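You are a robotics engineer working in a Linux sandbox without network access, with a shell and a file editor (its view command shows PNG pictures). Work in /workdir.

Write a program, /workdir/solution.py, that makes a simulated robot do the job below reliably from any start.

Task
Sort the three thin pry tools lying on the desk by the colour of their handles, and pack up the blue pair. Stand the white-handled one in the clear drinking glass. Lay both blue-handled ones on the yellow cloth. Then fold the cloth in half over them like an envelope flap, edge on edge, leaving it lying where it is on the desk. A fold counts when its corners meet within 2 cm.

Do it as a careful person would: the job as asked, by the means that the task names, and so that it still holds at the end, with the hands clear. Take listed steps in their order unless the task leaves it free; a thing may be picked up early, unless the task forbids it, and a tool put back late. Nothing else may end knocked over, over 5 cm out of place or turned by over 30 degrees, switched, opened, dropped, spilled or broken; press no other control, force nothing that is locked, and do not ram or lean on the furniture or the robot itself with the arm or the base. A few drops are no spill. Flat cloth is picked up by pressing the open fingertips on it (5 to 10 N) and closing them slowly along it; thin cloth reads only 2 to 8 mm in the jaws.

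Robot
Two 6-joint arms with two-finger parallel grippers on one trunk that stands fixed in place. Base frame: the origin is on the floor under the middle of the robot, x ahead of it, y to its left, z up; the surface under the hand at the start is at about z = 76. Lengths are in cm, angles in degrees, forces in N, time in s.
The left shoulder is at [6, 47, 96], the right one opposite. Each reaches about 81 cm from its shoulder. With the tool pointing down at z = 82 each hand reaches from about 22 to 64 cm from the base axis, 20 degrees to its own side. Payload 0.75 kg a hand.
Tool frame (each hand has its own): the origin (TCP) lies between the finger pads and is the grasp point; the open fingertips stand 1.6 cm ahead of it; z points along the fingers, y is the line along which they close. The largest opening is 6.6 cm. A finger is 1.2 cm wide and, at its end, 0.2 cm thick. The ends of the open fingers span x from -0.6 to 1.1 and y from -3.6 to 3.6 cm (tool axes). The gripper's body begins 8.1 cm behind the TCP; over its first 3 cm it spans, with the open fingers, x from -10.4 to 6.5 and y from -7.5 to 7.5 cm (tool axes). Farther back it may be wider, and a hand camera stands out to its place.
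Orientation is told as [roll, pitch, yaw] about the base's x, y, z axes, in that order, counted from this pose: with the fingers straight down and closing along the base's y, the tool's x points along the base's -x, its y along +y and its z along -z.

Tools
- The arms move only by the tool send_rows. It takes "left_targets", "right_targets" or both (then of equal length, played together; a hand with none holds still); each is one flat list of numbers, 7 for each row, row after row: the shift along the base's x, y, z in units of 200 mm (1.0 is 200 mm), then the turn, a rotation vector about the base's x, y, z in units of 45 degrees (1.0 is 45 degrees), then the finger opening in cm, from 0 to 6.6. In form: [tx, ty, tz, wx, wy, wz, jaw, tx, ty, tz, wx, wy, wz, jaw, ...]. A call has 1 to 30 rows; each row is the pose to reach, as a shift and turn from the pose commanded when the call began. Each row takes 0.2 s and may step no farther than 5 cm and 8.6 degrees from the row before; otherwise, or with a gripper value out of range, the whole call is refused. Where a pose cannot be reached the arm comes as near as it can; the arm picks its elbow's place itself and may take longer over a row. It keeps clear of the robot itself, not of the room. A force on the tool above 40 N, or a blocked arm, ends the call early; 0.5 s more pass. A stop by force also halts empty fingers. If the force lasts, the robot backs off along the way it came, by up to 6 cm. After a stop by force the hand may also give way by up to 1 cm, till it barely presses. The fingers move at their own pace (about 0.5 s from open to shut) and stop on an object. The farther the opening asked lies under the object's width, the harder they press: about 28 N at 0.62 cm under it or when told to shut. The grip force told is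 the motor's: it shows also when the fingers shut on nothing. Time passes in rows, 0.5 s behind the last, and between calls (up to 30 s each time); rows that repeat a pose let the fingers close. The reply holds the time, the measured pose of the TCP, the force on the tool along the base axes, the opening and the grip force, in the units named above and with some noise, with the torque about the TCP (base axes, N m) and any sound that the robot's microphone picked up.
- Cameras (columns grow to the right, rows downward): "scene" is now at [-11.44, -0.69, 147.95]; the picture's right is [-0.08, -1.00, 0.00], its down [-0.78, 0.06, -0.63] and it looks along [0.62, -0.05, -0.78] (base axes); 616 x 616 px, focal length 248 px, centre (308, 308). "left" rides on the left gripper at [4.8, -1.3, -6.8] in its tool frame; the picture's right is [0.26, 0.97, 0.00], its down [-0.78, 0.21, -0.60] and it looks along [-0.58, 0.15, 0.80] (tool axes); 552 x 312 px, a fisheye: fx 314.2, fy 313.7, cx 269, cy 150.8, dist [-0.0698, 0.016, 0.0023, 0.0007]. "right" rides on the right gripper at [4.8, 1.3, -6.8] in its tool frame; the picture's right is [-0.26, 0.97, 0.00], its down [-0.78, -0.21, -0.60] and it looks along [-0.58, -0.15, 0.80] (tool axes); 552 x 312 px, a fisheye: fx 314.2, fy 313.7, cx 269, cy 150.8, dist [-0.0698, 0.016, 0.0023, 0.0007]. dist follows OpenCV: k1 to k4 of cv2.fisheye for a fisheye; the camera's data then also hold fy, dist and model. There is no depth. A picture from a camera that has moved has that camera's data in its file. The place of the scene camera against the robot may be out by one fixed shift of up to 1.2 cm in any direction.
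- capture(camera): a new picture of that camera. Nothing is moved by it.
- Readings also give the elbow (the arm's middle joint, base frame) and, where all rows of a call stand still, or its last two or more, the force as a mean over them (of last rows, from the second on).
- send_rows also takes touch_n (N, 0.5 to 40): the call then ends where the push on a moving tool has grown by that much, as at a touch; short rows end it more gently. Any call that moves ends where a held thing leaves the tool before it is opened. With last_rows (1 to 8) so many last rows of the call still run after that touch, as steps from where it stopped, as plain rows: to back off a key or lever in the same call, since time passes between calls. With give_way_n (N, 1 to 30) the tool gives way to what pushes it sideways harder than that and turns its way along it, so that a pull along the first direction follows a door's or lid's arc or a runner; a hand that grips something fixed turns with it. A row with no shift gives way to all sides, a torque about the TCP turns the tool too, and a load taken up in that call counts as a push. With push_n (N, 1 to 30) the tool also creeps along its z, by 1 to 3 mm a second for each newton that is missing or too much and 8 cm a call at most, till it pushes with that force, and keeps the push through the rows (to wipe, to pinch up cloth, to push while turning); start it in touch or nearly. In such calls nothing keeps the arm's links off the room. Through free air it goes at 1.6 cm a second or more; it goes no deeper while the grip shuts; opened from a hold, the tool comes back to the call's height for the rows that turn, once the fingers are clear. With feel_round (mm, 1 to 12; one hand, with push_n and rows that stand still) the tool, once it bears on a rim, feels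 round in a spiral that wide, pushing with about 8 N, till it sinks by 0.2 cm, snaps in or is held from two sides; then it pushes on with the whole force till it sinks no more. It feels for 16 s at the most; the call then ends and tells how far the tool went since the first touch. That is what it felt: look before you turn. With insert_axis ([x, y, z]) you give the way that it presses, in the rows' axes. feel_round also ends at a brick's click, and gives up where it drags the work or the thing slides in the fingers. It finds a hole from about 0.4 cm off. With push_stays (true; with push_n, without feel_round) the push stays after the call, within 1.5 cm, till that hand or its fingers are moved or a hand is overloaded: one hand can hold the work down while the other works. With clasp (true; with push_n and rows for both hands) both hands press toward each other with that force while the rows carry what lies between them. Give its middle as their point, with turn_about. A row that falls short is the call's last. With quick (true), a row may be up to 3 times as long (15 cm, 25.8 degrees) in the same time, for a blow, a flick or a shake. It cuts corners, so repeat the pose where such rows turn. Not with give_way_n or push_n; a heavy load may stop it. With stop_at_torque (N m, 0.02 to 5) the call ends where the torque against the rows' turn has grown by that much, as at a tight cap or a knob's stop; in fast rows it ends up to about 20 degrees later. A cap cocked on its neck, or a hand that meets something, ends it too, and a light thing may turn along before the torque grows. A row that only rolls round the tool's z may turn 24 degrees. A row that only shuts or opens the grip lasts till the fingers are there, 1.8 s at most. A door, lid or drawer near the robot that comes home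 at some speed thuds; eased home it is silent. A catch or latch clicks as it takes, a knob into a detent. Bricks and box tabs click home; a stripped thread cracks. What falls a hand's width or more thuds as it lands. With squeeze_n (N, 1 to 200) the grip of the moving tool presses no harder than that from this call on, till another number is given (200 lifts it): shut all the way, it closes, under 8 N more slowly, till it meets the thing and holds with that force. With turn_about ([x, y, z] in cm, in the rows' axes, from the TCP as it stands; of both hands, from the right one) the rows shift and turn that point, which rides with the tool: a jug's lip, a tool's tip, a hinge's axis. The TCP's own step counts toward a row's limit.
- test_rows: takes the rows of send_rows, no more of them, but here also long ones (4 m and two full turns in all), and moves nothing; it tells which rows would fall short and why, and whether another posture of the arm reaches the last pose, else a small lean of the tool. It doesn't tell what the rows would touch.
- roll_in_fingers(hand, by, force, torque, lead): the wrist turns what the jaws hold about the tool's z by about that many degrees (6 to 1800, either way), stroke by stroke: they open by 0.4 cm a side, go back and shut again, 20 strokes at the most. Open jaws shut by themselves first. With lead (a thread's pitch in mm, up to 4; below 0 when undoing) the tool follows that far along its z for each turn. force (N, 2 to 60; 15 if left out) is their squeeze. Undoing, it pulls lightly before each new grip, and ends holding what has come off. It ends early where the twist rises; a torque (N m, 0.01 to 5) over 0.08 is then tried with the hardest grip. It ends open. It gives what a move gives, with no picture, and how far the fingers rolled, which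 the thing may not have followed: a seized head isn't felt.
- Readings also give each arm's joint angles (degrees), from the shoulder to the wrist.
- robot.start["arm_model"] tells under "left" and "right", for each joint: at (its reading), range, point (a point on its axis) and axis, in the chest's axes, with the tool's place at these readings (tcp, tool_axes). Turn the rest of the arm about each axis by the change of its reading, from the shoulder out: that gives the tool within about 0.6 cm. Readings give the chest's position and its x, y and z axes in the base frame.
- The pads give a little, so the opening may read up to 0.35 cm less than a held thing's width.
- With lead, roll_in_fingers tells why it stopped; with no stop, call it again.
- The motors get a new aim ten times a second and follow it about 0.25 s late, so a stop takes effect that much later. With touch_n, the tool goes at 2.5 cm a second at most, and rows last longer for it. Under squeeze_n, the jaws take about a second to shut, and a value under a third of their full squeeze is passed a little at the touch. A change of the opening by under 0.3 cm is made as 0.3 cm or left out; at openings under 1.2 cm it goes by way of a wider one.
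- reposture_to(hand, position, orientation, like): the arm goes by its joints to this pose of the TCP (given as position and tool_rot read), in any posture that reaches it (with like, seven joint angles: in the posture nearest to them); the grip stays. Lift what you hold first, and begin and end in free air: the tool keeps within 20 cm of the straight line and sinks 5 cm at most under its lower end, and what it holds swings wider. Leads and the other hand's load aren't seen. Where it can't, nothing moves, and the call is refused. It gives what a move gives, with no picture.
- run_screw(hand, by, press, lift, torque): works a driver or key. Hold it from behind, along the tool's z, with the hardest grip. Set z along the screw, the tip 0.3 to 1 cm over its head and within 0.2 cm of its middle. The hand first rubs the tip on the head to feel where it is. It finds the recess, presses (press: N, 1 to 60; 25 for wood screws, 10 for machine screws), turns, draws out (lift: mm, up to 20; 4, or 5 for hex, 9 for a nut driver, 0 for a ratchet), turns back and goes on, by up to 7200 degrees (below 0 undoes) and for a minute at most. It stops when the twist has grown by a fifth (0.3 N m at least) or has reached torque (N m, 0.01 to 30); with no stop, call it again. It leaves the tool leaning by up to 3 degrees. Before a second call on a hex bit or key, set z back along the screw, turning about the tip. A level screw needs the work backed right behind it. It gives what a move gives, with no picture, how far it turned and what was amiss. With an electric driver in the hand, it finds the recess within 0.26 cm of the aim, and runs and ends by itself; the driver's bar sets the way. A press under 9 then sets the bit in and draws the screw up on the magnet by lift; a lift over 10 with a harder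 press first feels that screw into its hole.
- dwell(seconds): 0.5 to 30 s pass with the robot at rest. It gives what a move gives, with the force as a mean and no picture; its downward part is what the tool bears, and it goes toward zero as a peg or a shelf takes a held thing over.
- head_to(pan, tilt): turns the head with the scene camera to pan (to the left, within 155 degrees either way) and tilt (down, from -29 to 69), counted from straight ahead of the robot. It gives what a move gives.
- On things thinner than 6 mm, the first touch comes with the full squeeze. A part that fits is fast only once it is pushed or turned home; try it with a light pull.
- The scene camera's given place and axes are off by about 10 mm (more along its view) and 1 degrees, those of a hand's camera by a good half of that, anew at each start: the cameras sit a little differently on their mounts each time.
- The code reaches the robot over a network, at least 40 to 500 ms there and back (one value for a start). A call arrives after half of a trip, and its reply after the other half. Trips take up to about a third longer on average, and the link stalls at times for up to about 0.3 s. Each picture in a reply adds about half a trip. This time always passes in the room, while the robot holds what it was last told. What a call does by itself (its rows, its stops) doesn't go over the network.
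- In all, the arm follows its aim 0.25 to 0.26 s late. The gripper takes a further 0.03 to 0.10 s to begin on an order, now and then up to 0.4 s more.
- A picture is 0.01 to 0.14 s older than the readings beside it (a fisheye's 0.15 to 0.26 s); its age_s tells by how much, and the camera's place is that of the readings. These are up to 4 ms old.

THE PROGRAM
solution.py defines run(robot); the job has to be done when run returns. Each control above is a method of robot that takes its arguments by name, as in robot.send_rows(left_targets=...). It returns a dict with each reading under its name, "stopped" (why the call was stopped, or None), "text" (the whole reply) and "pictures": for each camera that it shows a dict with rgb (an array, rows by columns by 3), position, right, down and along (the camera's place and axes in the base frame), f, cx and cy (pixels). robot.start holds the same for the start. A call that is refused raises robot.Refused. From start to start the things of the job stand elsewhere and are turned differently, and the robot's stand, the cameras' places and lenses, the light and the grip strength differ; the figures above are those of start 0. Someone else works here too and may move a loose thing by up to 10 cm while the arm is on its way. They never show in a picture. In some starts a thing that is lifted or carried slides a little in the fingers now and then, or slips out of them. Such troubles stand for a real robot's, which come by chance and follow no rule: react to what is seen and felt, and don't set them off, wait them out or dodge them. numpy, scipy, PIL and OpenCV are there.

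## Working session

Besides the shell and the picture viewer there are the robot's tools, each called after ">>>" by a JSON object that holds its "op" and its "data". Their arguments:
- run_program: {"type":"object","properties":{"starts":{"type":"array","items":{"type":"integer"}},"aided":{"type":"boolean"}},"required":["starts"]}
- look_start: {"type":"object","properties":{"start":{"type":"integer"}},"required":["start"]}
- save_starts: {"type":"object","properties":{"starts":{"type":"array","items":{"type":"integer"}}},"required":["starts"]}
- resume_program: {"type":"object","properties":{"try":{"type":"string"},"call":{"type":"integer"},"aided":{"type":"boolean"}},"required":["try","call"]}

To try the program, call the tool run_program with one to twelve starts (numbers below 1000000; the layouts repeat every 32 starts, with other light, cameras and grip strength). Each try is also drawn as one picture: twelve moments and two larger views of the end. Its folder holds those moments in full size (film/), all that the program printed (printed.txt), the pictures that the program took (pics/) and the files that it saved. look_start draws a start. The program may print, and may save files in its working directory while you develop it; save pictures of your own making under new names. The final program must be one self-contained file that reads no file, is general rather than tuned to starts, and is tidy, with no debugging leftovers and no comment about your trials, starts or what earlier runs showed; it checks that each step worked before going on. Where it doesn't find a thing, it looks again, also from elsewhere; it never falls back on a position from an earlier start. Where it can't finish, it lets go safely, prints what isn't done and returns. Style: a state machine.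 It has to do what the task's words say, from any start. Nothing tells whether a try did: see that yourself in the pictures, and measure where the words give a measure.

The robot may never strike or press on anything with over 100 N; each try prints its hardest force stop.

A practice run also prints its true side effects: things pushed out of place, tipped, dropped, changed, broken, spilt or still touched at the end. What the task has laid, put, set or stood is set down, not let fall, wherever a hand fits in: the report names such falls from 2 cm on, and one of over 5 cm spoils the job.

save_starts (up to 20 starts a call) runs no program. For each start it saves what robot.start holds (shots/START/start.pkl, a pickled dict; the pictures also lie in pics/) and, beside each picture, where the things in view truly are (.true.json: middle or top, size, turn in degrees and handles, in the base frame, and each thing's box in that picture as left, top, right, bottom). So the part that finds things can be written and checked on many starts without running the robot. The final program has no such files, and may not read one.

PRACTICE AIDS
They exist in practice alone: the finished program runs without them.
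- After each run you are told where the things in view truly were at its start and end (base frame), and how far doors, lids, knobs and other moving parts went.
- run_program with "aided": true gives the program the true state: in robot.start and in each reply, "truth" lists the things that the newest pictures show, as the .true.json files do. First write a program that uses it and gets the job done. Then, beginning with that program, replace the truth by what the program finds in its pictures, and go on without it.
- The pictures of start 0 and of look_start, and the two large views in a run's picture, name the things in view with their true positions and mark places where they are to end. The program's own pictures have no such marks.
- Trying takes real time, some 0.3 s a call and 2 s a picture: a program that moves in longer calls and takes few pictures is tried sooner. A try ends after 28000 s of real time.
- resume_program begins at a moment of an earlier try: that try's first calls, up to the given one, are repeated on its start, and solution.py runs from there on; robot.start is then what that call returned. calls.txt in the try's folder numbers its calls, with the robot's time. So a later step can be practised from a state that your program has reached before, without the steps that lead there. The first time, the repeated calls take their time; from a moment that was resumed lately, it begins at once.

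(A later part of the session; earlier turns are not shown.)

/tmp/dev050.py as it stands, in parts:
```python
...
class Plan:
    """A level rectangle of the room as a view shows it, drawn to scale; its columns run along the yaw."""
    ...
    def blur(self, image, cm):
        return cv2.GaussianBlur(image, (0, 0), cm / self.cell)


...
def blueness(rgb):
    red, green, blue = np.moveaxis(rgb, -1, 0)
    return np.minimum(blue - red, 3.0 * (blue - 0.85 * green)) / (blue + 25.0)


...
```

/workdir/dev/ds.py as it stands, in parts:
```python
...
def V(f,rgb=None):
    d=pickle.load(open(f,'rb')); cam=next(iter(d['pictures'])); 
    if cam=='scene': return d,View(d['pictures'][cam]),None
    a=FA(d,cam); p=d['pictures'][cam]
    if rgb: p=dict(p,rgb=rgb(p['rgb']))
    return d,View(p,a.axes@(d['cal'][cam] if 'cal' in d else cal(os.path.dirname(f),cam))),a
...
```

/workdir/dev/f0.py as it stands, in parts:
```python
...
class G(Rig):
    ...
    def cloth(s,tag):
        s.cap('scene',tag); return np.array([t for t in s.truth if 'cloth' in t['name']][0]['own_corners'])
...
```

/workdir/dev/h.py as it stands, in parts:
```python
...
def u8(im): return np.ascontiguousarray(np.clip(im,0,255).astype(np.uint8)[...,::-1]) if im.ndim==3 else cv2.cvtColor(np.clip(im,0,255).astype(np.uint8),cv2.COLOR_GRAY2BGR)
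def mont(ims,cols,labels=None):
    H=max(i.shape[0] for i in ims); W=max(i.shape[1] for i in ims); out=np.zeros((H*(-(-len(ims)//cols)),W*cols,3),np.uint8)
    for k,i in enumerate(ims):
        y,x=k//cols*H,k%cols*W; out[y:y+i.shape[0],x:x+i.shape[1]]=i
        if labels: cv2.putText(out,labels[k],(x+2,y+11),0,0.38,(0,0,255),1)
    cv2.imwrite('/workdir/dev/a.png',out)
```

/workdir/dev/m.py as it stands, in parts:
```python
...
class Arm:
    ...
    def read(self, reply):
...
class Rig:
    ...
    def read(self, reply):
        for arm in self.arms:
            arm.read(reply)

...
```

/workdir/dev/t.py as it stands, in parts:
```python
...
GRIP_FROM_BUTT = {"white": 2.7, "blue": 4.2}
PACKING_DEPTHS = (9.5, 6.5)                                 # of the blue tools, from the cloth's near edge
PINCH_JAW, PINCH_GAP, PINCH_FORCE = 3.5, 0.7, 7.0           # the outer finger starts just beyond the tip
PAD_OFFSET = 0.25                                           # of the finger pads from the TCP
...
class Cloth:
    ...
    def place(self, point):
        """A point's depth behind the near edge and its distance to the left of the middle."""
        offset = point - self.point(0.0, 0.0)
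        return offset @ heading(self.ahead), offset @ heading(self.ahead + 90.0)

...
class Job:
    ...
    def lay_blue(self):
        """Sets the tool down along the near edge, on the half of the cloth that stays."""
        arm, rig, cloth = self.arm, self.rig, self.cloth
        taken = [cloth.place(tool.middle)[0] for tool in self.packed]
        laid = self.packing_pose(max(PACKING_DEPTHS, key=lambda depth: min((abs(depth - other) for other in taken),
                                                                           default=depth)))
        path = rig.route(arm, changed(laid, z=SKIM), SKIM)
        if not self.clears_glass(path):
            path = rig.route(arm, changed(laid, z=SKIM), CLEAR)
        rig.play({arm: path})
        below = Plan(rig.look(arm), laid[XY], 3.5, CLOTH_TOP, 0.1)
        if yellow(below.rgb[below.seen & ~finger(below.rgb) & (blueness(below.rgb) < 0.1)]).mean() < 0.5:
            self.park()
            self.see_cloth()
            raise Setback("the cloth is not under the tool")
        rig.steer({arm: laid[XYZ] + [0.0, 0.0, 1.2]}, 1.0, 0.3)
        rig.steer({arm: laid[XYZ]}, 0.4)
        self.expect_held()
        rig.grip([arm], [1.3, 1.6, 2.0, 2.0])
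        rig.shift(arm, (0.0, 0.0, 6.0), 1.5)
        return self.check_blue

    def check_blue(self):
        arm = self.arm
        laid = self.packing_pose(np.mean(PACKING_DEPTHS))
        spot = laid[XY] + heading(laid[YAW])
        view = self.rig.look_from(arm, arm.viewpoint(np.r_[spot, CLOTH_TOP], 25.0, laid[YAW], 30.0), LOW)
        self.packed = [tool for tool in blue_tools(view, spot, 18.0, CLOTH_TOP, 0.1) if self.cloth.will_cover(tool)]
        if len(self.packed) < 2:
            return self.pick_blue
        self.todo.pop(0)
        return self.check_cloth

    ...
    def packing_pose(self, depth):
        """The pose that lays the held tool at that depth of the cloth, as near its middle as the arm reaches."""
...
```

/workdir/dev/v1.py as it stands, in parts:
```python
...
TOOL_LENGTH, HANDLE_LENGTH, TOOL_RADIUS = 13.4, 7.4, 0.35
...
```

```bash
cd /workdir; for d in runs/0[4-7]*_start*; do f=$d/log.txt; [ -f $f ] || f=$d/printed.txt; s=$(cat $f | tr '\n' ' ' | grep -o -E '(carry_flap|land_flap|lift_corners|raise_white|stand_white|lay_blue|pick_blue|pick_white): [^:]*(:)? ?(the held thing left|a corner of the cloth is not in|the tool is not in the fing)' | cut -d: -f1 | tr '\n' ' '); [ -n "$s" ] && echo "$(basename $d) $s"; done; ls -d runs/0[4-7]*_start* | wc -l; ls -d runs/0[4-7]*_start* | sed 's/.*start//' | sort -u | wc -l
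```

```text
040_start114 stand_white 
042_start31 pick_white 
043_start307 raise_white 
045_start277 raise_white 
048_start504 pick_white 
048_start511 raise_white 
050_start661 pick_white 
053_start820 carry_flap 
076_start1397 pick_white 
077_start2016 carry_flap 
078_start1448 pick_white lift_corners 
239
179
```

```bash
cd /workdir; cat dev/m.py; cat dev/mk2.sh dev/final.sh; cat dev/d2.py; cat dev/p.py; sed -n 80,140p dev/d.py
```

```text
"""Stands the white pry tool in the glass, lays the two blue ones on the cloth and folds the cloth over them.

Lengths are in cm, angles in degrees, forces in N, all in the robot's base frame.
"""
import contextlib
from typing import NamedTuple

import cv2
import numpy as np
from scipy import ndimage, optimize
from scipy.spatial.transform import Rotation


# ---------------------------------------------------------------- geometry

DOWN = np.diag([-1.0, 1.0, -1.0])       # tool axes with the fingers straight down
FINGERTIP = np.array([0.0, 0.0, 1.6])   # between the fingertips, in the tool frame
HAND_LENGTH = 21.6                      # from the wrist to the fingertips
REACH = 58.0                            # from the shoulder to the wrist, arm not stretched
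OPEN = 6.6
HAND_OUTLINE = np.array([(x, sign * y, z) for sign in (-1, 1) for x, y, z in (      # in the tool frame
    (-10.4, 2.2, -8.1), (-6.0, 2.2, -8.1), (0.0, 7.5, -8.1), (0.0, 4.5, -6.0), (0.0, 3.0, -2.0), (6.5, 1.5, -5.8))])

# A pose is one vector: fingertips x, y, z; yaw; lean of the fingers toward x and y; jaw.
XY, XYZ, Z, YAW, LEAN, JAW = slice(0, 2), slice(0, 3), 2, 3, slice(4, 6), 6


def heading(degrees):
    return np.array([np.cos(np.radians(degrees)), np.sin(np.radians(degrees))])


def bearing(vector):
    return np.degrees(np.arctan2(vector[1], vector[0]))


def wrap(degrees):
    return (degrees + 180.0) % 360.0 - 180.0


def length(vector):
    return float(np.linalg.norm(vector))


def pose(xy, z, yaw, lean=(0.0, 0.0), jaw=OPEN):
    return np.array([xy[0], xy[1], z, yaw, lean[0], lean[1], jaw], float)


def changed(q, xy=None, z=None, yaw=None, lean=None, jaw=None):
    q = q.copy()
    for part, value in ((XY, xy), (Z, z), (YAW, yaw), (LEAN, lean), (JAW, jaw)):
        if value is not None:
            q[part] = value
    return q


def leaning(lean):
    return Rotation.from_rotvec([lean[1], -lean[0], 0.0], degrees=True).as_matrix()


def axes_of(q):
    return leaning(q[LEAN]) @ Rotation.from_euler("z", q[YAW], degrees=True).as_matrix() @ DOWN


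def tcp_of(q):
    return q[XYZ] - axes_of(q) @ FINGERTIP


def turn_between(a, b):
    return Rotation.from_matrix(axes_of(b) @ axes_of(a).T).as_rotvec(degrees=True)


def glide(a, b, step=3.0, turn=7.0):
    """Evenly spaced poses after a, up to b."""
    rows = max(length(tcp_of(b) - tcp_of(a)) / step,
               (abs(b[YAW] - a[YAW]) + length(b[LEAN] - a[LEAN])) / turn, 1.0)
    return list(np.linspace(a, b, int(np.ceil(rows)) + 1)[1:])


# ---------------------------------------------------------------- arms

class Setback(Exception):
    """A step did not work; the job goes on from a new look."""


class OutOfReach(Setback):
    """An arm stopped short of a pose."""


class Blocked(Setback):
    """A hand met something on its way down."""


class Arm:
    def __init__(self, side, start):
        self.side = side
        self.shoulder = (np.array(start["chest position"])
                         + np.array(start["chest axes"]).T @ start["arm_model"][side]["point"][1])
        self.camera_shift = np.zeros(3)
        self.aim = pose((0.0, 0.0), 0.0, 0.0)
        self.read(start)
        self.aim = changed(self.at, jaw=min(self.gap, OPEN))
        self.eye = self.axes.T @ (np.array(start["pictures"][side]["position"]) - self.tcp)

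    def read(self, reply):
        side = self.side
        self.tcp = np.array(reply[side + "_position"], float)
        self.axes = Rotation.from_euler("xyz", reply[side + "_tool_rot"], degrees=True).as_matrix() @ DOWN
        self.gap = reply[side + "_finger_gap"]
        self.force = np.array(reply.get(side + "_mean force", reply[side + "_ft_force"]), float)
        fingers = self.axes[:, 2]
        lean = np.degrees(np.arccos(np.clip(-fingers[2], -1, 1))) * heading(bearing(fingers))
        yaw = bearing((leaning(lean).T @ self.axes @ DOWN)[:, 0])
        tip = self.tcp + self.axes @ FINGERTIP
        self.at = pose(tip, tip[2], self.aim[YAW] + wrap(yaw - self.aim[YAW]), lean, self.aim[JAW])

    @property
    def lag(self):
        return self.at[XYZ] - self.aim[XYZ]

    @property
    def holding(self):
        return self.aim[JAW] == 0.0 and self.gap > 0.03

    def wrist(self, q):
        return q[XYZ] - HAND_LENGTH * axes_of(q)[:, 2]

    def stretch(self, q):
        return length(self.wrist(q) - self.shoulder)

    def drawn_in(self, q):
        """The pose, moved toward the shoulder as far as it takes to be in reach."""
        offset = self.wrist(q) - self.shoulder
        room = np.sqrt(max(REACH ** 2 - offset[Z] ** 2, 0.0))
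        return changed(q, xy=q[XY] - max(length(offset[XY]) - room, 0.0) * heading(bearing(offset)))

    def twist(self, q):
        """How far the pose turns the hand from the middle of the wrist's range."""
        return wrap(q[YAW] - bearing(self.wrist(q) - self.shoulder))

    def unwound(self, q):
        """The same pose with its yaw counted the way the wrist can get there."""
        return changed(q, yaw=bearing(self.wrist(q) - self.shoulder) + self.twist(q))

    def viewpoint(self, point, distance, yaw, off_fingers=27.0, jaw=OPEN):
        """The steepest pose in reach whose camera sees the point so many degrees off the fingers' axis."""
        ray = np.array([-np.sin(np.radians(off_fingers)), -self.eye[1] / 10.0, np.cos(np.radians(off_fingers))])
        for slant in range(16, 52, 3):
            q = pose((0.0, 0.0), 0.0, yaw, (slant - off_fingers) * heading(yaw), jaw)
            q[XYZ] = point - axes_of(q) @ (self.eye - FINGERTIP + distance * ray)
            if self.stretch(q) < REACH - 1.0:
                break
        return self.unwound(q)

    def rows(self, path):
        origin = tcp_of(self.aim)
        return [float(v) for q in path
                for v in (*(tcp_of(q) - origin) / 20.0, *turn_between(self.aim, q) / 45.0, q[JAW])]


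class Rig:
    """Moves the arms and keeps track of what they were last told."""

    def __init__(self, robot):
        self.robot = robot
        self.arms = [Arm(side, robot.start) for side in ("left", "right")]

    def read(self, reply):
        for arm in self.arms:
            arm.read(reply)

    def can_follow(self, arm, path):
        picks = np.unique(np.linspace(0, len(path) - 1, 30).round().astype(int))
        try:
            reply = self.robot.test_rows(**{arm.side + "_targets": arm.rows([path[i] for i in picks])})
        except self.robot.Refused:
            return False
        return "fall short" not in reply["text"]

    def play(self, paths):
        """Plays one list of poses for each arm, all together."""
        count = max(len(path) for path in paths.values())
        paths = {arm: path + path[-1:] * (count - len(path)) for arm, path in paths.items()}
        for first in range(0, count, 30):
            parts = {arm: path[first:first + 30] for arm, path in paths.items()}
            reply = self.robot.send_rows(**{arm.side + "_targets": arm.rows(part) for arm, part in parts.items()})
            for arm, part in parts.items():
                arm.aim = part[-1].copy()
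            self.read(reply)
            shortfall = next((key for key in reply if "out of reach" in key), None)
            if reply["stopped"] or shortfall:
                for arm in parts:
                    arm.aim = arm.at.copy()
                raise Setback(reply["stopped"]) if reply["stopped"] else OutOfReach(shortfall)

    def move(self, arm, *poses, step=3.0, rest=0):
        path = [arm.aim]
        for q in poses:
            path += glide(path[-1], q, step)
        self.play({arm: path[1:] + path[-1:] * rest})

    def shift(self, arm, by, step=3.0, rest=0):
        q = arm.aim.copy()
        q[XYZ] += by
        self.move(arm, q, step=step, rest=rest)

    def route(self, arm, q, height):
        """Up to the height, across, and down to the pose."""
        q = arm.unwound(q)
        above = [arm.drawn_in(changed(end, z=height)) if end[Z] < height else end for end in (arm.aim, q)]
        path = [arm.aim]
        for stop in (*above, q):
            if length(stop - path[-1]) > 1e-6:
                path += glide(path[-1], stop)
        return path[1:] or [q]

    def travel(self, arm, q, height):
        self.play({arm: self.route(arm, q, height)})

    def bend(self, arm):
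        """Curls the hand of a straight arm toward the shoulder, so that the elbow gives the right way."""
        inward = heading(bearing(arm.shoulder - arm.wrist(arm.aim)))
        for _ in range(5):
            curled = changed(arm.aim, lean=arm.aim[LEAN] + 6.0 * inward)
            curled[XYZ] += arm.wrist(arm.aim) - arm.wrist(curled)
            with contextlib.suppress(OutOfReach):
                self.move(arm, curled)
        self.shift(arm, (*6.0 * inward, 0.0))

    def steer(self, goals, step=0.6, within=0.2, give=4.5):
        """Brings each arm's fingertips to its point in short moves that make up for the lag as it changes.

        An arm that is held back by more than the give stays where it is.
        """
        lags = {arm: arm.lag for arm in goals}
        moves = max((length(goal - arm.at[XYZ]) for arm, goal in goals.items()), default=0.0) / step + 8
        for _ in range(int(moves)):
            paths = {}
            for arm, goal in goals.items():
                error = goal - arm.at[XYZ]
                if length(error) > within and length(arm.lag - lags[arm]) < give:
                    q = arm.aim.copy()
                    q[XY] += error[XY] * step / max(length(error[XY]), step)
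                    q[Z] += np.clip(error[Z], -step, step)
                    paths[arm] = [q]
            if not paths:
                return
            self.play(paths)
            if any(arm.force[2] > 17.0 for arm in paths):
                raise Blocked("something is under the hand")

    def press(self, arm, spot, force):
        """Lowers the fingertips onto a spot in small steps until they bear on it."""
        top, first_force = arm.at[Z], arm.force[2]
        free_force, free_lag, least_force = first_force, arm.lag[Z], np.inf
        for _ in range(26):
            high = arm.at[Z] > spot[Z] + 0.9
            sideways = np.clip(spot[XY] - arm.at[XY], -0.2, 0.2) * high
            self.shift(arm, (*sideways, -0.25), rest=2)
            least_force = min(least_force, arm.force[2])
            if arm.at[Z] > spot[Z] + 0.9 and arm.force[2] - least_force > 5.0:
                raise Blocked("something is under the fingers")
            if high or top - arm.at[Z] < 0.25:
                free_force, free_lag = arm.force[2], arm.lag[Z]
            elif arm.lag[Z] - free_lag < 0.08:
                free_force, free_lag = min(arm.force[2], free_force + 1.0), arm.lag[Z]
            elif arm.force[2] - free_force > force - 1.5:
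                return
            if arm.force[2] - first_force > 25.0 or arm.at[Z] < spot[Z] - 1.5:
                break
        raise Setback("no touch at the height of the desk")

    def ease(self, arm):
        """Takes the load off fingertips that bear on something."""
        touch = arm.at[Z]
        self.shift(arm, (0.0, 0.0, 0.3), rest=1)
        for _ in range(24):
            if arm.at[Z] > touch + 0.025:
                return
            self.shift(arm, (0.0, 0.0, 0.12), rest=1)

    def grip(self, arms, jaws):
        """Goes through finger openings without moving the hands, taking up again where a call ends early."""
        for first in range(len(jaws)):
            try:
                return self.play({arm: [changed(arm.aim, jaw=jaw) for jaw in jaws[first:]] for arm in arms})
            except Setback:
                if first == len(jaws) - 1:
                    raise

    def look(self, arm):
        self.play({arm: [arm.aim]})
        return View(self.robot.capture(camera=arm.side)["pictures"][arm.side], arm.axes @ arm.camera_shift)

    def look_from(self, arm, q, height):
        """Takes a picture from the pose, or from as near to it as the arm gets."""
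        with contextlib.suppress(OutOfReach):
            self.travel(arm, arm.drawn_in(q), height)
        return self.look(arm)
#!/bin/bash
cd /workdir; rm -rf dev/tick; mkdir -m 777 dev/tick; cd dev; cat m.py v0.py v1.py v2.py $(for n in "$@"; do echo $n.py; done) quiet.py > ../solution.py; python3 -m py_compile ../solution.py
#!/bin/bash
cd /workdir/dev; cat m.py v0.py v1.py v2.py t.py > ../solution.py; cd ..; python3 -m py_compile solution.py
awk 'length>120{print "long",NR": "$0}' solution.py
python3 - <<'P'
import ast,re,builtins
s=open('/workdir/solution.py').read(); t=ast.parse(s)
names=set()
for n in ast.walk(t):
    if isinstance(n,(ast.FunctionDef,ast.ClassDef)): names.add(n.name)
    elif isinstance(n,ast.Name) and isinstance(n.ctx,ast.Store): names.add(n.id)
    elif isinstance(n,ast.Attribute) and isinstance(n.ctx,ast.Store): names.add(n.attr)
    elif isinstance(n,ast.arg): names.add(n.arg)
    elif isinstance(n,ast.alias): names.add(n.asname or n.name)
loads={n.id for n in ast.walk(t) if isinstance(n,ast.Name) and isinstance(n.ctx,ast.Load)}|{n.attr for n in ast.walk(t) if isinstance(n,ast.Attribute) and isinstance(n.ctx,ast.Load)}
print('unused',sorted(names-loads)); print('undefined',sorted({n.id for n in ast.walk(t) if isinstance(n,ast.Name)}-names-set(dir(builtins))))
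for f in ast.walk(t):
    if isinstance(f,ast.FunctionDef):
        st={n.id for n in ast.walk(f) if isinstance(n,ast.Name) and isinstance(n.ctx,ast.Store)}|{a.arg for a in f.args.args}
        ld={n.id for n in ast.walk(f) if isinstance(n,ast.Name) and isinstance(n.ctx,ast.Load)}
        if st-ld-{'_','self'}: print(f.name,st-ld-{'_','self'})
print(len(s.splitlines()),'lines')
P

import pickle, os, sys
np.set_printoptions(precision=1, suppress=True, linewidth=200)
def ticket(kind):
    for i in range(100):
        try: os.mkdir(f'/workdir/dev/tick/{kind}{i}'); return i
        except FileExistsError: pass
class Spy:
    def __init__(s,r): s.r=r; s.start=r.start; s.Refused=r.Refused; s.last=r.start; s.n=0; s.job=None; s.truth=None
    def __getattr__(s,k): return getattr(s.r,k)
    def send_rows(s,**k): s.last=s.r.send_rows(**k); return s.last
    def capture(s,camera):
        r=s.r.capture(camera=camera); f=sys._getframe(1)
        while f.f_code.co_name in('look','look_from','see_scene','<genexpr>','<dictcomp>'): f=f.f_back
        s.truth=r.get('truth')
        pickle.dump({**s.last,**r,'cal':{a.side:a.camera_shift for a in s.job.rig.arms}},open(f"cap_{s.n:02d}_{f.f_code.co_name.replace('_','')}_{camera}.pkl",'wb')); s.n+=1
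        return r
def report(job,tag):
    job.robot.capture(camera='scene'); T=job.robot.truth
    if not T: return
    for t in T:
        if 'cloth' in t['name']:
            c=np.array(t['own_corners']); f=job.cloth.ahead; E=np.array([[*heading(f),0],[*heading(f+90),0],[0,0,1]])
            if tag=='pinched': print(*[f'g{a.gap}/{g.askew:.0f}/{g.inset:.1f}' for a,g in job.grips.items()],end=' '); job.c0=getattr(job,'c0',np.array([t for t in job.robot.start['truth'] if 'cloth' in t['name']][0]['own_corners']) if any('cloth' in t['name'] for t in job.robot.start['truth']) else c)
            elif tag=='arch': print('arch',np.array([(E@(c[k]-job.c0[k]))[0] for k in (0,1)]),E@(c[2]-c[1]) if job.landed else '',end=' ')
            elif tag=='held': print(tag,E@(c[3]-c[0]),E@(c[2]-c[1]),'tip',*[(E@(c[3 if g.side>0 else 2]-a.at[XYZ]))[:2] for a,g in job.grips.items()],end=' ')
            else: print(tag,E@(c[3]-c[0]),E@(c[2]-c[1]),round(length(c[3]-c[0]),1),round(length(c[2]-c[1]),1),'drag',(E@(c[0]-job.c0[0]))[:2],(E@(c[1]-job.c0[1]))[:2],end=' ')
def hook(name,after):
    old=getattr(Job,name)
    def new(self,*a):
        r=old(self,*a); after(self); return r
    new.__name__=name; setattr(Job,name,new)
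_pinch=Job.pinch
def pinched(self,arm,grip): _pinch(self,arm,grip); self.robot.capture(camera=arm.side)
Job.pinch=pinched
hook('pinch_corners',lambda j:report(j,'pinched'))
hook('release_flap',lambda j:report(j,'LAID'))
_press=Rig.press
def press(self,arm,spot,force):
    L=[]; sh=self.shift
    def shift(a,by,**k): sh(a,by,**k); L.append(np.r_[a.at[XYZ]-spot,a.lag[Z],a.force])
    self.shift=shift
    try:
        _press(self,arm,spot,force)
        if force>5: self.robot.capture(camera=arm.side)
    finally:
        del self.shift; open('press.txt','a').write(f'{arm.side} {spot} yaw {arm.aim[YAW]:.0f} lean {length(arm.aim[LEAN]):.0f}\n'+np.array2string(np.array(L),precision=2)+'\n')
Rig.press=press
_ease=Rig.ease
def ease(self,arm):
    z=arm.at[Z]; _ease(self,arm); self.ez=z
Rig.ease=ease
_exp=Job.expect_held
def exp(self):
    _exp(self)
Job.expect_held=exp
_steer=Rig.steer
def steer(self,goals,*a,**k):
    pl=self.play
    def play(p): pl(p); self.fmax=max(getattr(self,'fmax',0),*[a.force[2] for a in p])
    self.play=play
    try: _steer(self,goals,*a,**k)
    finally:
        del self.play
        if k:
            arm=next(iter(goals)); self.robot.capture(camera='scene'); T=[t for t in self.robot.truth or [] if 'pry' in t['name'] and t['tilt']<60]
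            print('foot',T[0]['foot_top_z'][0] if T else '?',arm.at[XYZ]-goals[arm],arm.force,end=' ')
Rig.steer=steer
hook('finish',lambda j:print('fmax',getattr(j.rig,'fmax',0)))
def aligned(j):
    T=[np.array(t['own_corners']) for t in j.robot.start.get('truth') or [] if 'cloth' in t['name']]
    if T: c=j.cloth; print('al',round(np.degrees(Rotation.from_matrix(j.scene_turn).magnitude()),1),round(max(length(T[0][k,:2]-q) for k,q in enumerate((c.near_corner(1),c.near_corner(-1),c.far_corner(-1),c.far_corner(1)))),1),end=' ')
hook('align_scene_camera',aligned)
_gp=Job.grasp_pose
def gp(self,h,y):
    q=_gp(self,h,y)
    if length(q[LEAN])>1: print(f'lean{q[LEAN]@heading(y):.0f}',end=' ')
    return q
Job.grasp_pose=gp
SLIP=None; PRE=None
_play=Rig.play
def play(self,paths):
    "dev only: lets go at a given row of a given state"
    global SLIP
    if SLIP:
        f=sys._getframe(1); names=[]
        while f: names.append(f.f_code.co_name); f=f.f_back
        if SLIP[0] in names:
            n=max(len(p) for p in paths.values())
            if n<=SLIP[1]: SLIP=(SLIP[0],SLIP[1]-n,*SLIP[2:])
            else:
                k=SLIP[1]; arm=next(a for a in paths if len(SLIP)<3 or a.side==SLIP[2]); SLIP=None
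                if k: _play(self,{a:p[:k] for a,p in paths.items()})
                _play(self,{arm:[changed(arm.aim,jaw=j) for j in (1.6,1.6,1.6,0.,0.,0.,0.)]})
                for a in paths: a.aim=a.at.copy()
                print('z',round(arm.at[Z]-DESK),end=' '); raise Setback('SIM SLIP')
    _play(self,paths)
Rig.play=play
_fg=Job.find_glass
def find_glass(self):
    "dev only: first puts a tool somewhere else"
    global PRE
    r=_fg(self)
    if PRE:
        colour,rel,far,left,yaw=PRE; arm,rig=self.arm,self.rig
        self.pick(colour); PRE=None; yaw+=self.cloth.ahead
        xy=(self.glass if rel=='glass' else self.picked_at[XY])+self.cloth.vector(far,left)
        q=pose(xy,self.picked_at[Z]+0.2,yaw,jaw=0.0); l=0
        while arm.stretch(q)>REACH and l<30: l+=3; q[LEAN]=l*heading(yaw)
        if rel=='glass': q[LEAN]=8*heading(yaw)
        rig.travel(arm,changed(q,z=LOW+3),CLEAR); rig.steer({arm:q[XYZ]+[0,0,1.9*length(q[LEAN])/10]},0.6); rig.grip([arm],[1.3,1.6,2.,2.]); rig.shift(arm,(0,0,10.),1.5); print('PRE',end=' ')
    return r
Job.find_glass=find_glass
STOP=None
PARA=[{}]; PAR=[{}]; PAR1=[{}]; ONLY_FOLD=False
def run(robot):
    one=robot.start['head pan, tilt'][0]<-25 or robot.start['right_position'][1]<-30; ask=any('glass' in t['name'] and '49.1, 15.3' in str(t) for t in robot.start.get('truth') or []); k=ticket('one' if one else 'ask' if ask else 'two'); P=PAR1 if one else PARA if ask else PAR; p=P[k%len(P)]; print(k,' '.join(f'{a}={b}' for a,b in p.items()))
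    for key,v in p.items():
        if key[-1] in '012': n=['SECOND_CORNER','FIRST_CORNER','BOTH_CORNERS'][int(key[-1])]; globals()[n]=globals()[n]._replace(**{key[:-1]:v})
        else: globals()[key]=v
    spy=Spy(robot); job=Job(spy); spy.job=job
    if ONLY_FOLD: job.pick_white=job.check_cloth; job.todo=job.todo[2:]
    if STOP: setattr(job,STOP,None)
    job.run()
PAR=[dict(SLIP=('carry_flap',r,s)) for r in (7,12,16,20,24,29) for s in ('left','right')]
    return q
Job.grasp_pose=gp
SLIP=None; PRE=None
_play=Rig.play
def play(self,paths):
    "dev only: lets go at a given row of a given state"
    global SLIP
    if SLIP:
        f=sys._getframe(1); names=[]
        while f: names.append(f.f_code.co_name); f=f.f_back
        if SLIP[0] in names:
            n=max(len(p) for p in paths.values())
            if n<=SLIP[1]: SLIP=(SLIP[0],SLIP[1]-n,*SLIP[2:])
            else:
                k=SLIP[1]; arm=next(a for a in paths if len(SLIP)<3 or a.side==SLIP[2]); SLIP=None
                if k: _play(self,{a:p[:k] for a,p in paths.items()})
                _play(self,{arm:[changed(arm.aim,jaw=j) for j in (1.6,1.6,1.6,0.,0.,0.,0.)]})
                for a in paths: a.aim=a.at.copy()
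                print('z',round(arm.at[Z]-DESK),end=' '); raise Setback('SIM SLIP')
    _play(self,paths)
Rig.play=play
_fg=Job.find_glass
def find_glass(self):
    "dev only: first puts a tool somewhere else"
    global PRE
    r=_fg(self)
    if PRE:
        colour,rel,far,left,yaw=PRE; arm,rig=self.arm,self.rig
        self.pick(colour); PRE=None; yaw+=self.cloth.ahead
        xy=(self.glass if rel=='glass' else self.picked_at[XY])+self.cloth.vector(far,left)
        q=pose(xy,self.picked_at[Z]+0.2,yaw,jaw=0.0); l=0
        while arm.stretch(q)>REACH and l<30: l+=3; q[LEAN]=l*heading(yaw)
        if rel=='glass': q[LEAN]=8*heading(yaw)
        rig.travel(arm,changed(q,z=LOW+3),CLEAR); rig.steer({arm:q[XYZ]+[0,0,1.9*length(q[LEAN])/10]},0.6); rig.grip([arm],[1.3,1.6,2.,2.]); rig.shift(arm,(0,0,10.),1.5); print('PRE',end=' ')
    return r
Job.find_glass=find_glass
STOP=None
PARA=[{}]; PAR=[{}]; PAR1=[{}]; ONLY_FOLD=False
def run(robot):
    one=robot.start['head pan, tilt'][0]<-25 or robot.start['right_position'][1]<-30; ask=any('glass' in t['name'] and '49.1, 15.3' in str(t) for t in robot.start.get('truth') or []); k=ticket('one' if one else 'ask' if ask else 'two'); P=PAR1 if one else PARA if ask else PAR; p=P[k%len(P)]; print(k,' '.join(f'{a}={b}' for a,b in p.items()))
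    for key,v in p.items():
        if key[-1] in '012': n=['SECOND_CORNER','FIRST_CORNER','BOTH_CORNERS'][int(key[-1])]; globals()[n]=globals()[n]._replace(**{key[:-1]:v})
        else: globals()[key]=v
    spy=Spy(robot); job=Job(spy); spy.job=job
    if ONLY_FOLD: job.pick_white=job.check_cloth; job.todo=job.todo[2:]
    if STOP: setattr(job,STOP,None)
    job.run()
```

```bash
cd /workdir; python3 - <<'E'
import re
s=open('dev/t.py').read()
s=s.replace('''PACKING_DEPTHS = (9.5, 6.5)                                 # of the blue tools, from the cloth's near edge
''','''PACKING_DEPTH, PACKING_GAP = 8.0, 3.0                       # of the blue pair, from the cloth's near edge
''')
s=s.replace('''        taken = [cloth.place(tool.middle)[0] for tool in self.packed]
        laid = self.packing_pose(max(PACKING_DEPTHS, key=lambda depth: min((abs(depth - other) for other in taken),
                                                                           default=depth)))
''','''        depth = PACKING_DEPTH + PACKING_GAP / 2
        if self.packed:
            other = cloth.place(self.packed[0].middle)[0]
            depth = other - PACKING_GAP if other > PACKING_DEPTH - 1.0 else other + PACKING_GAP
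        laid = self.packing_pose(depth)
''')
s=s.replace("self.packing_pose(np.mean(PACKING_DEPTHS))","self.packing_pose(PACKING_DEPTH)")
open('dev/t.py','w').write(s)
E
grep -n PACKING dev/t.py; cp dev/v1.py dev/v1_076.py.bak
cat > dev/q6.py <<'E'
exec(open('/workdir/dev/ds.py').read().split("if __name__")[0])
ims=[];L=[]
for run in sorted(glob.glob('runs/078_start*')):
    fs=sorted(glob.glob(run+'/cap_*_releaseflap_*.pkl'))
    if not fs: continue
    d,v,a=V(fs[0]); c=np.array([t for t in d['truth'] if 'cloth' in t['name']][0]['own_corners']) if any('cloth' in t['name'] for t in d['truth']) else None
    p=Plan(v,np.array([39.,-6.]),21.,76.5,0.11,90.)
    im=u8((p.rgb*p.seen[...,None])[:, ::-1][::1]); 
    if c is not None:
        for k,q in enumerate(c):
            i,j=np.unravel_index(np.argmin(np.linalg.norm(p.xy[:,::-1]-q[:2],axis=2)),p.seen.shape); cv2.circle(im,(int(j),int(i)),4,(0,0,255),1)
    ims.append(im); L.append(run[-4:])
mont(ims,4,L)
E
python3 dev/q6.py
```

```text
9:PACKING_DEPTH, PACKING_GAP = 8.0, 3.0                       # of the blue pair, from the cloth's near edge
208:        depth = PACKING_DEPTH + PACKING_GAP / 2
211:            depth = other - PACKING_GAP if other > PACKING_DEPTH - 1.0 else other + PACKING_GAP
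231:        laid = self.packing_pose(PACKING_DEPTH)
```

View /workdir/dev/a.png

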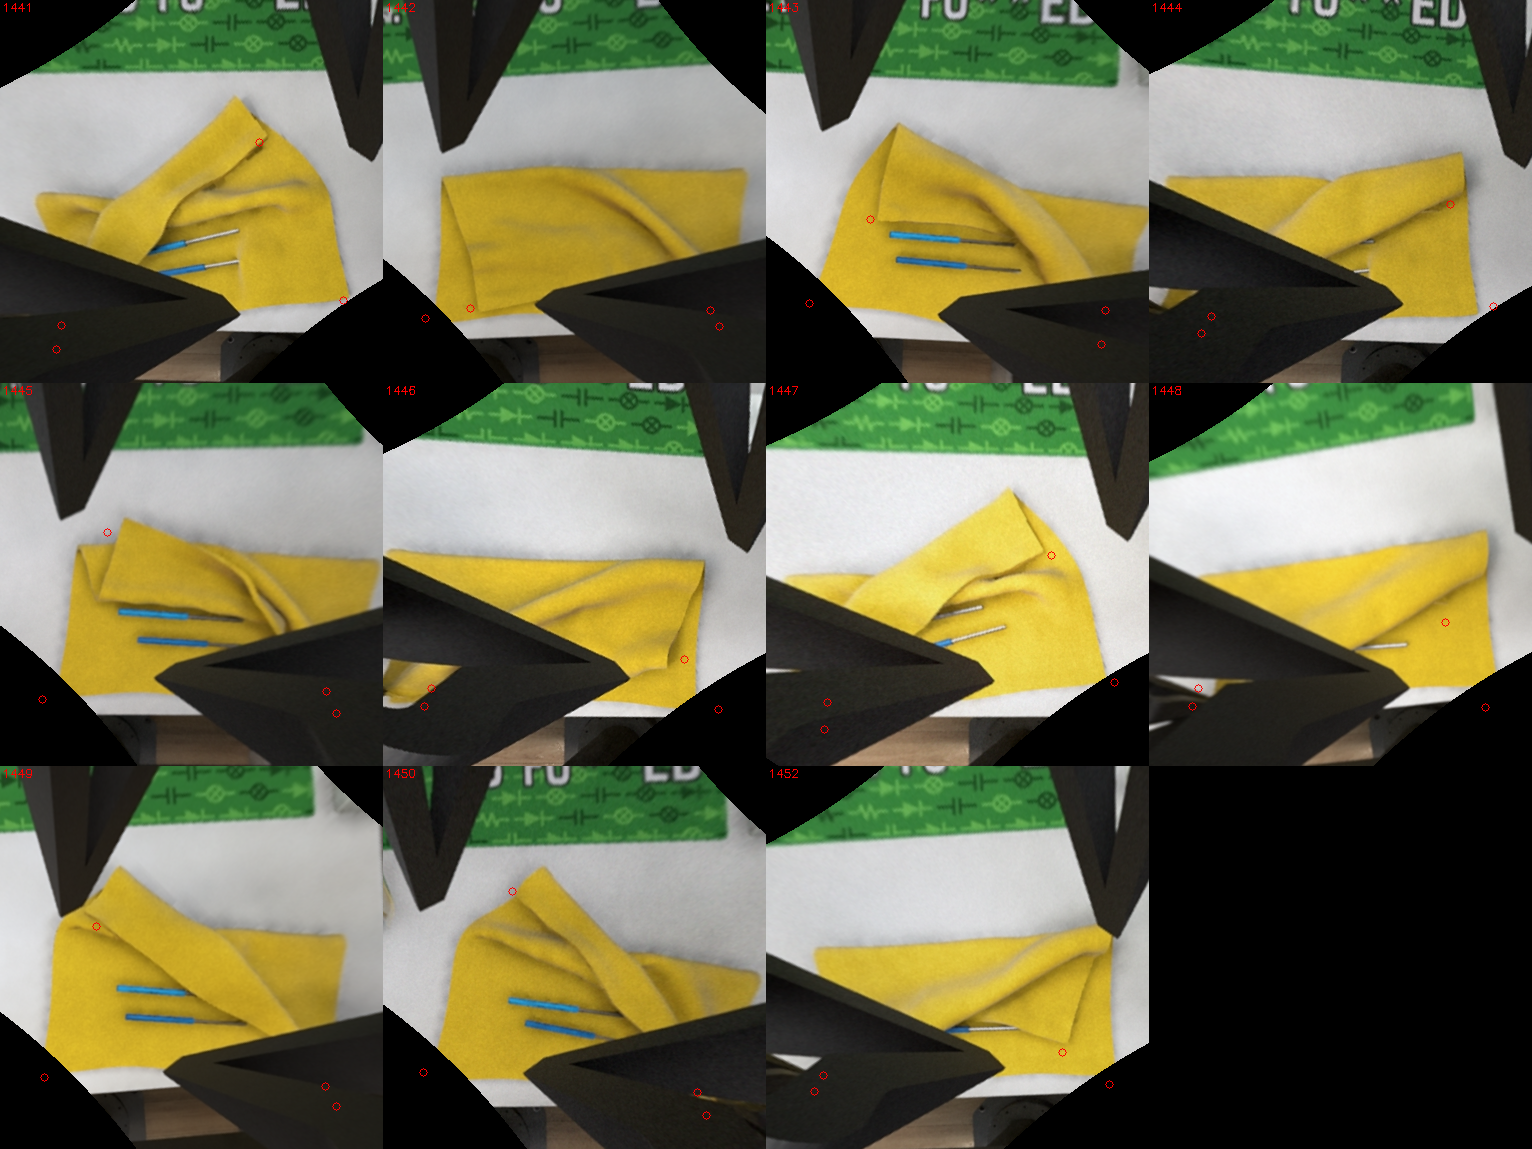

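```bash
cd /workdir
cat > dev/q7.py <<'E'
exec(open('/workdir/dev/ds.py').read().split("if __name__")[0])
import multiprocessing as mp
def blobs(view,centre,half,desk,cell):
    plan = Plan(view, centre, half, desk + TOOL_RADIUS, cell)
    blue = plan.blur(blueness(plan.rgb), 0.06) * plan.seen
    parts, _ = ndimage.label(blue > 0.2, np.ones((3, 3))); out=[]
    for label, box in enumerate(ndimage.find_objects(parts), 1):
        inside = parts[box] == label
        if inside.sum() * cell ** 2 < 1.0: continue
        points = plan.xy[box][inside & (blue[box] > 0.45 * blue[box][inside].max())]
        spread, axes = np.linalg.eigh(np.cov(points.T)); width, extent = np.sqrt(12.0 * np.abs(spread))
        out.append((width,extent,len(points)*cell**2,*points.mean(0)))
    return out
def job(f):
    try: d,v,a=V(f)
    except Exception: return []
    st=int(f.split('start')[1].split('/')[0])%32
    c=np.array([55.,-45.]) if st in(11,18) else np.array([36.,8.])
    return [(b,f) for b in blobs(v,c,30.,76.2,0.1 if a else 0.15)]
fs=[f for k in('checkblue','viewsround','findtool','seecloth') for f in glob.glob(f'runs/0[4-7]*/cap_*_{k}_*.pkl')]
with mp.Pool(8) as p: R=[r for rs in p.map(job,fs) for r in rs]
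pickle.dump(R,open('dev/blobs.pkl','wb'))
B=np.array([r[0] for r in R]); print(len(fs),len(B))
one=(B[:,0]*B[:,1]<7.6)&(B[:,1]>4.5)&(B[:,0]<1.5); print('single area',np.percentile(B[one,2],[0,1,50,99,100]))
for b,f in R:
    if 3.0<=b[0]<6 and 4.5<b[1]<12 and b[2]<16 and 'checkblue' in f: print(np.round(b,1),f)
m=(B[:,0]>=3)&(B[:,0]<5)&(B[:,1]>4.5)&(B[:,1]<12)&(B[:,2]<14); print(m.sum()); print(B[m][:25])
E
time python3 dev/q7.py
```

```text
2084 3997
single area [1.44 2.54 4.83 7.02 7.64]
[ 4.   7.9  9.1 31.5 -3.5] runs/078_start1440/cap_26_checkblue_left.pkl
65
[[ 3.95  7.87  9.09 31.47 -3.53]
 [ 3.68  6.11 12.61 62.79 34.2 ]
 [ 3.72  6.02 12.42 62.83 34.28]
 [ 3.64  5.99 12.05 61.61 36.19]
 [ 3.61  6.11 12.71 61.69 36.15]
 [ 3.7   6.2  12.78 61.82 36.15]
 [ 3.74  6.15 12.23 61.57 36.17]
 [ 3.44  5.6  11.94 63.33 34.11]
 [ 3.21  5.73 12.85 63.41 34.56]
 [ 3.19  6.21 13.45 63.41 34.49]
 [ 3.34  6.24 11.09 62.96 36.05]
 [ 3.44  6.81 11.13 61.84 35.64]
 [ 3.52  5.97 11.75 61.88 35.06]
 [ 3.5   5.9  10.98 61.84 34.98]
 [ 3.7   7.87  9.26 61.37 35.34]
 [ 3.45  7.52 10.39 61.26 35.38]
 [ 3.5   6.11 11.37 61.82 35.99]
 [ 3.56  6.33 12.08 61.92 35.98]
 [ 3.48  6.11 10.58 61.82 36.03]
 [ 3.57  5.93 11.59 61.97 35.95]
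 [ 3.01  5.34  8.71 57.54 36.7 ]
 [ 3.13  5.89  6.71 54.18 35.89]
 [ 3.94  8.2  10.11 32.01 -4.36]
 [ 3.27  5.3   9.66 56.22 35.55]
 [ 3.89  7.75  9.07 30.97 -3.51]]
real	0m55.068s
user	1m32.738s
sys	0m15.478s
```

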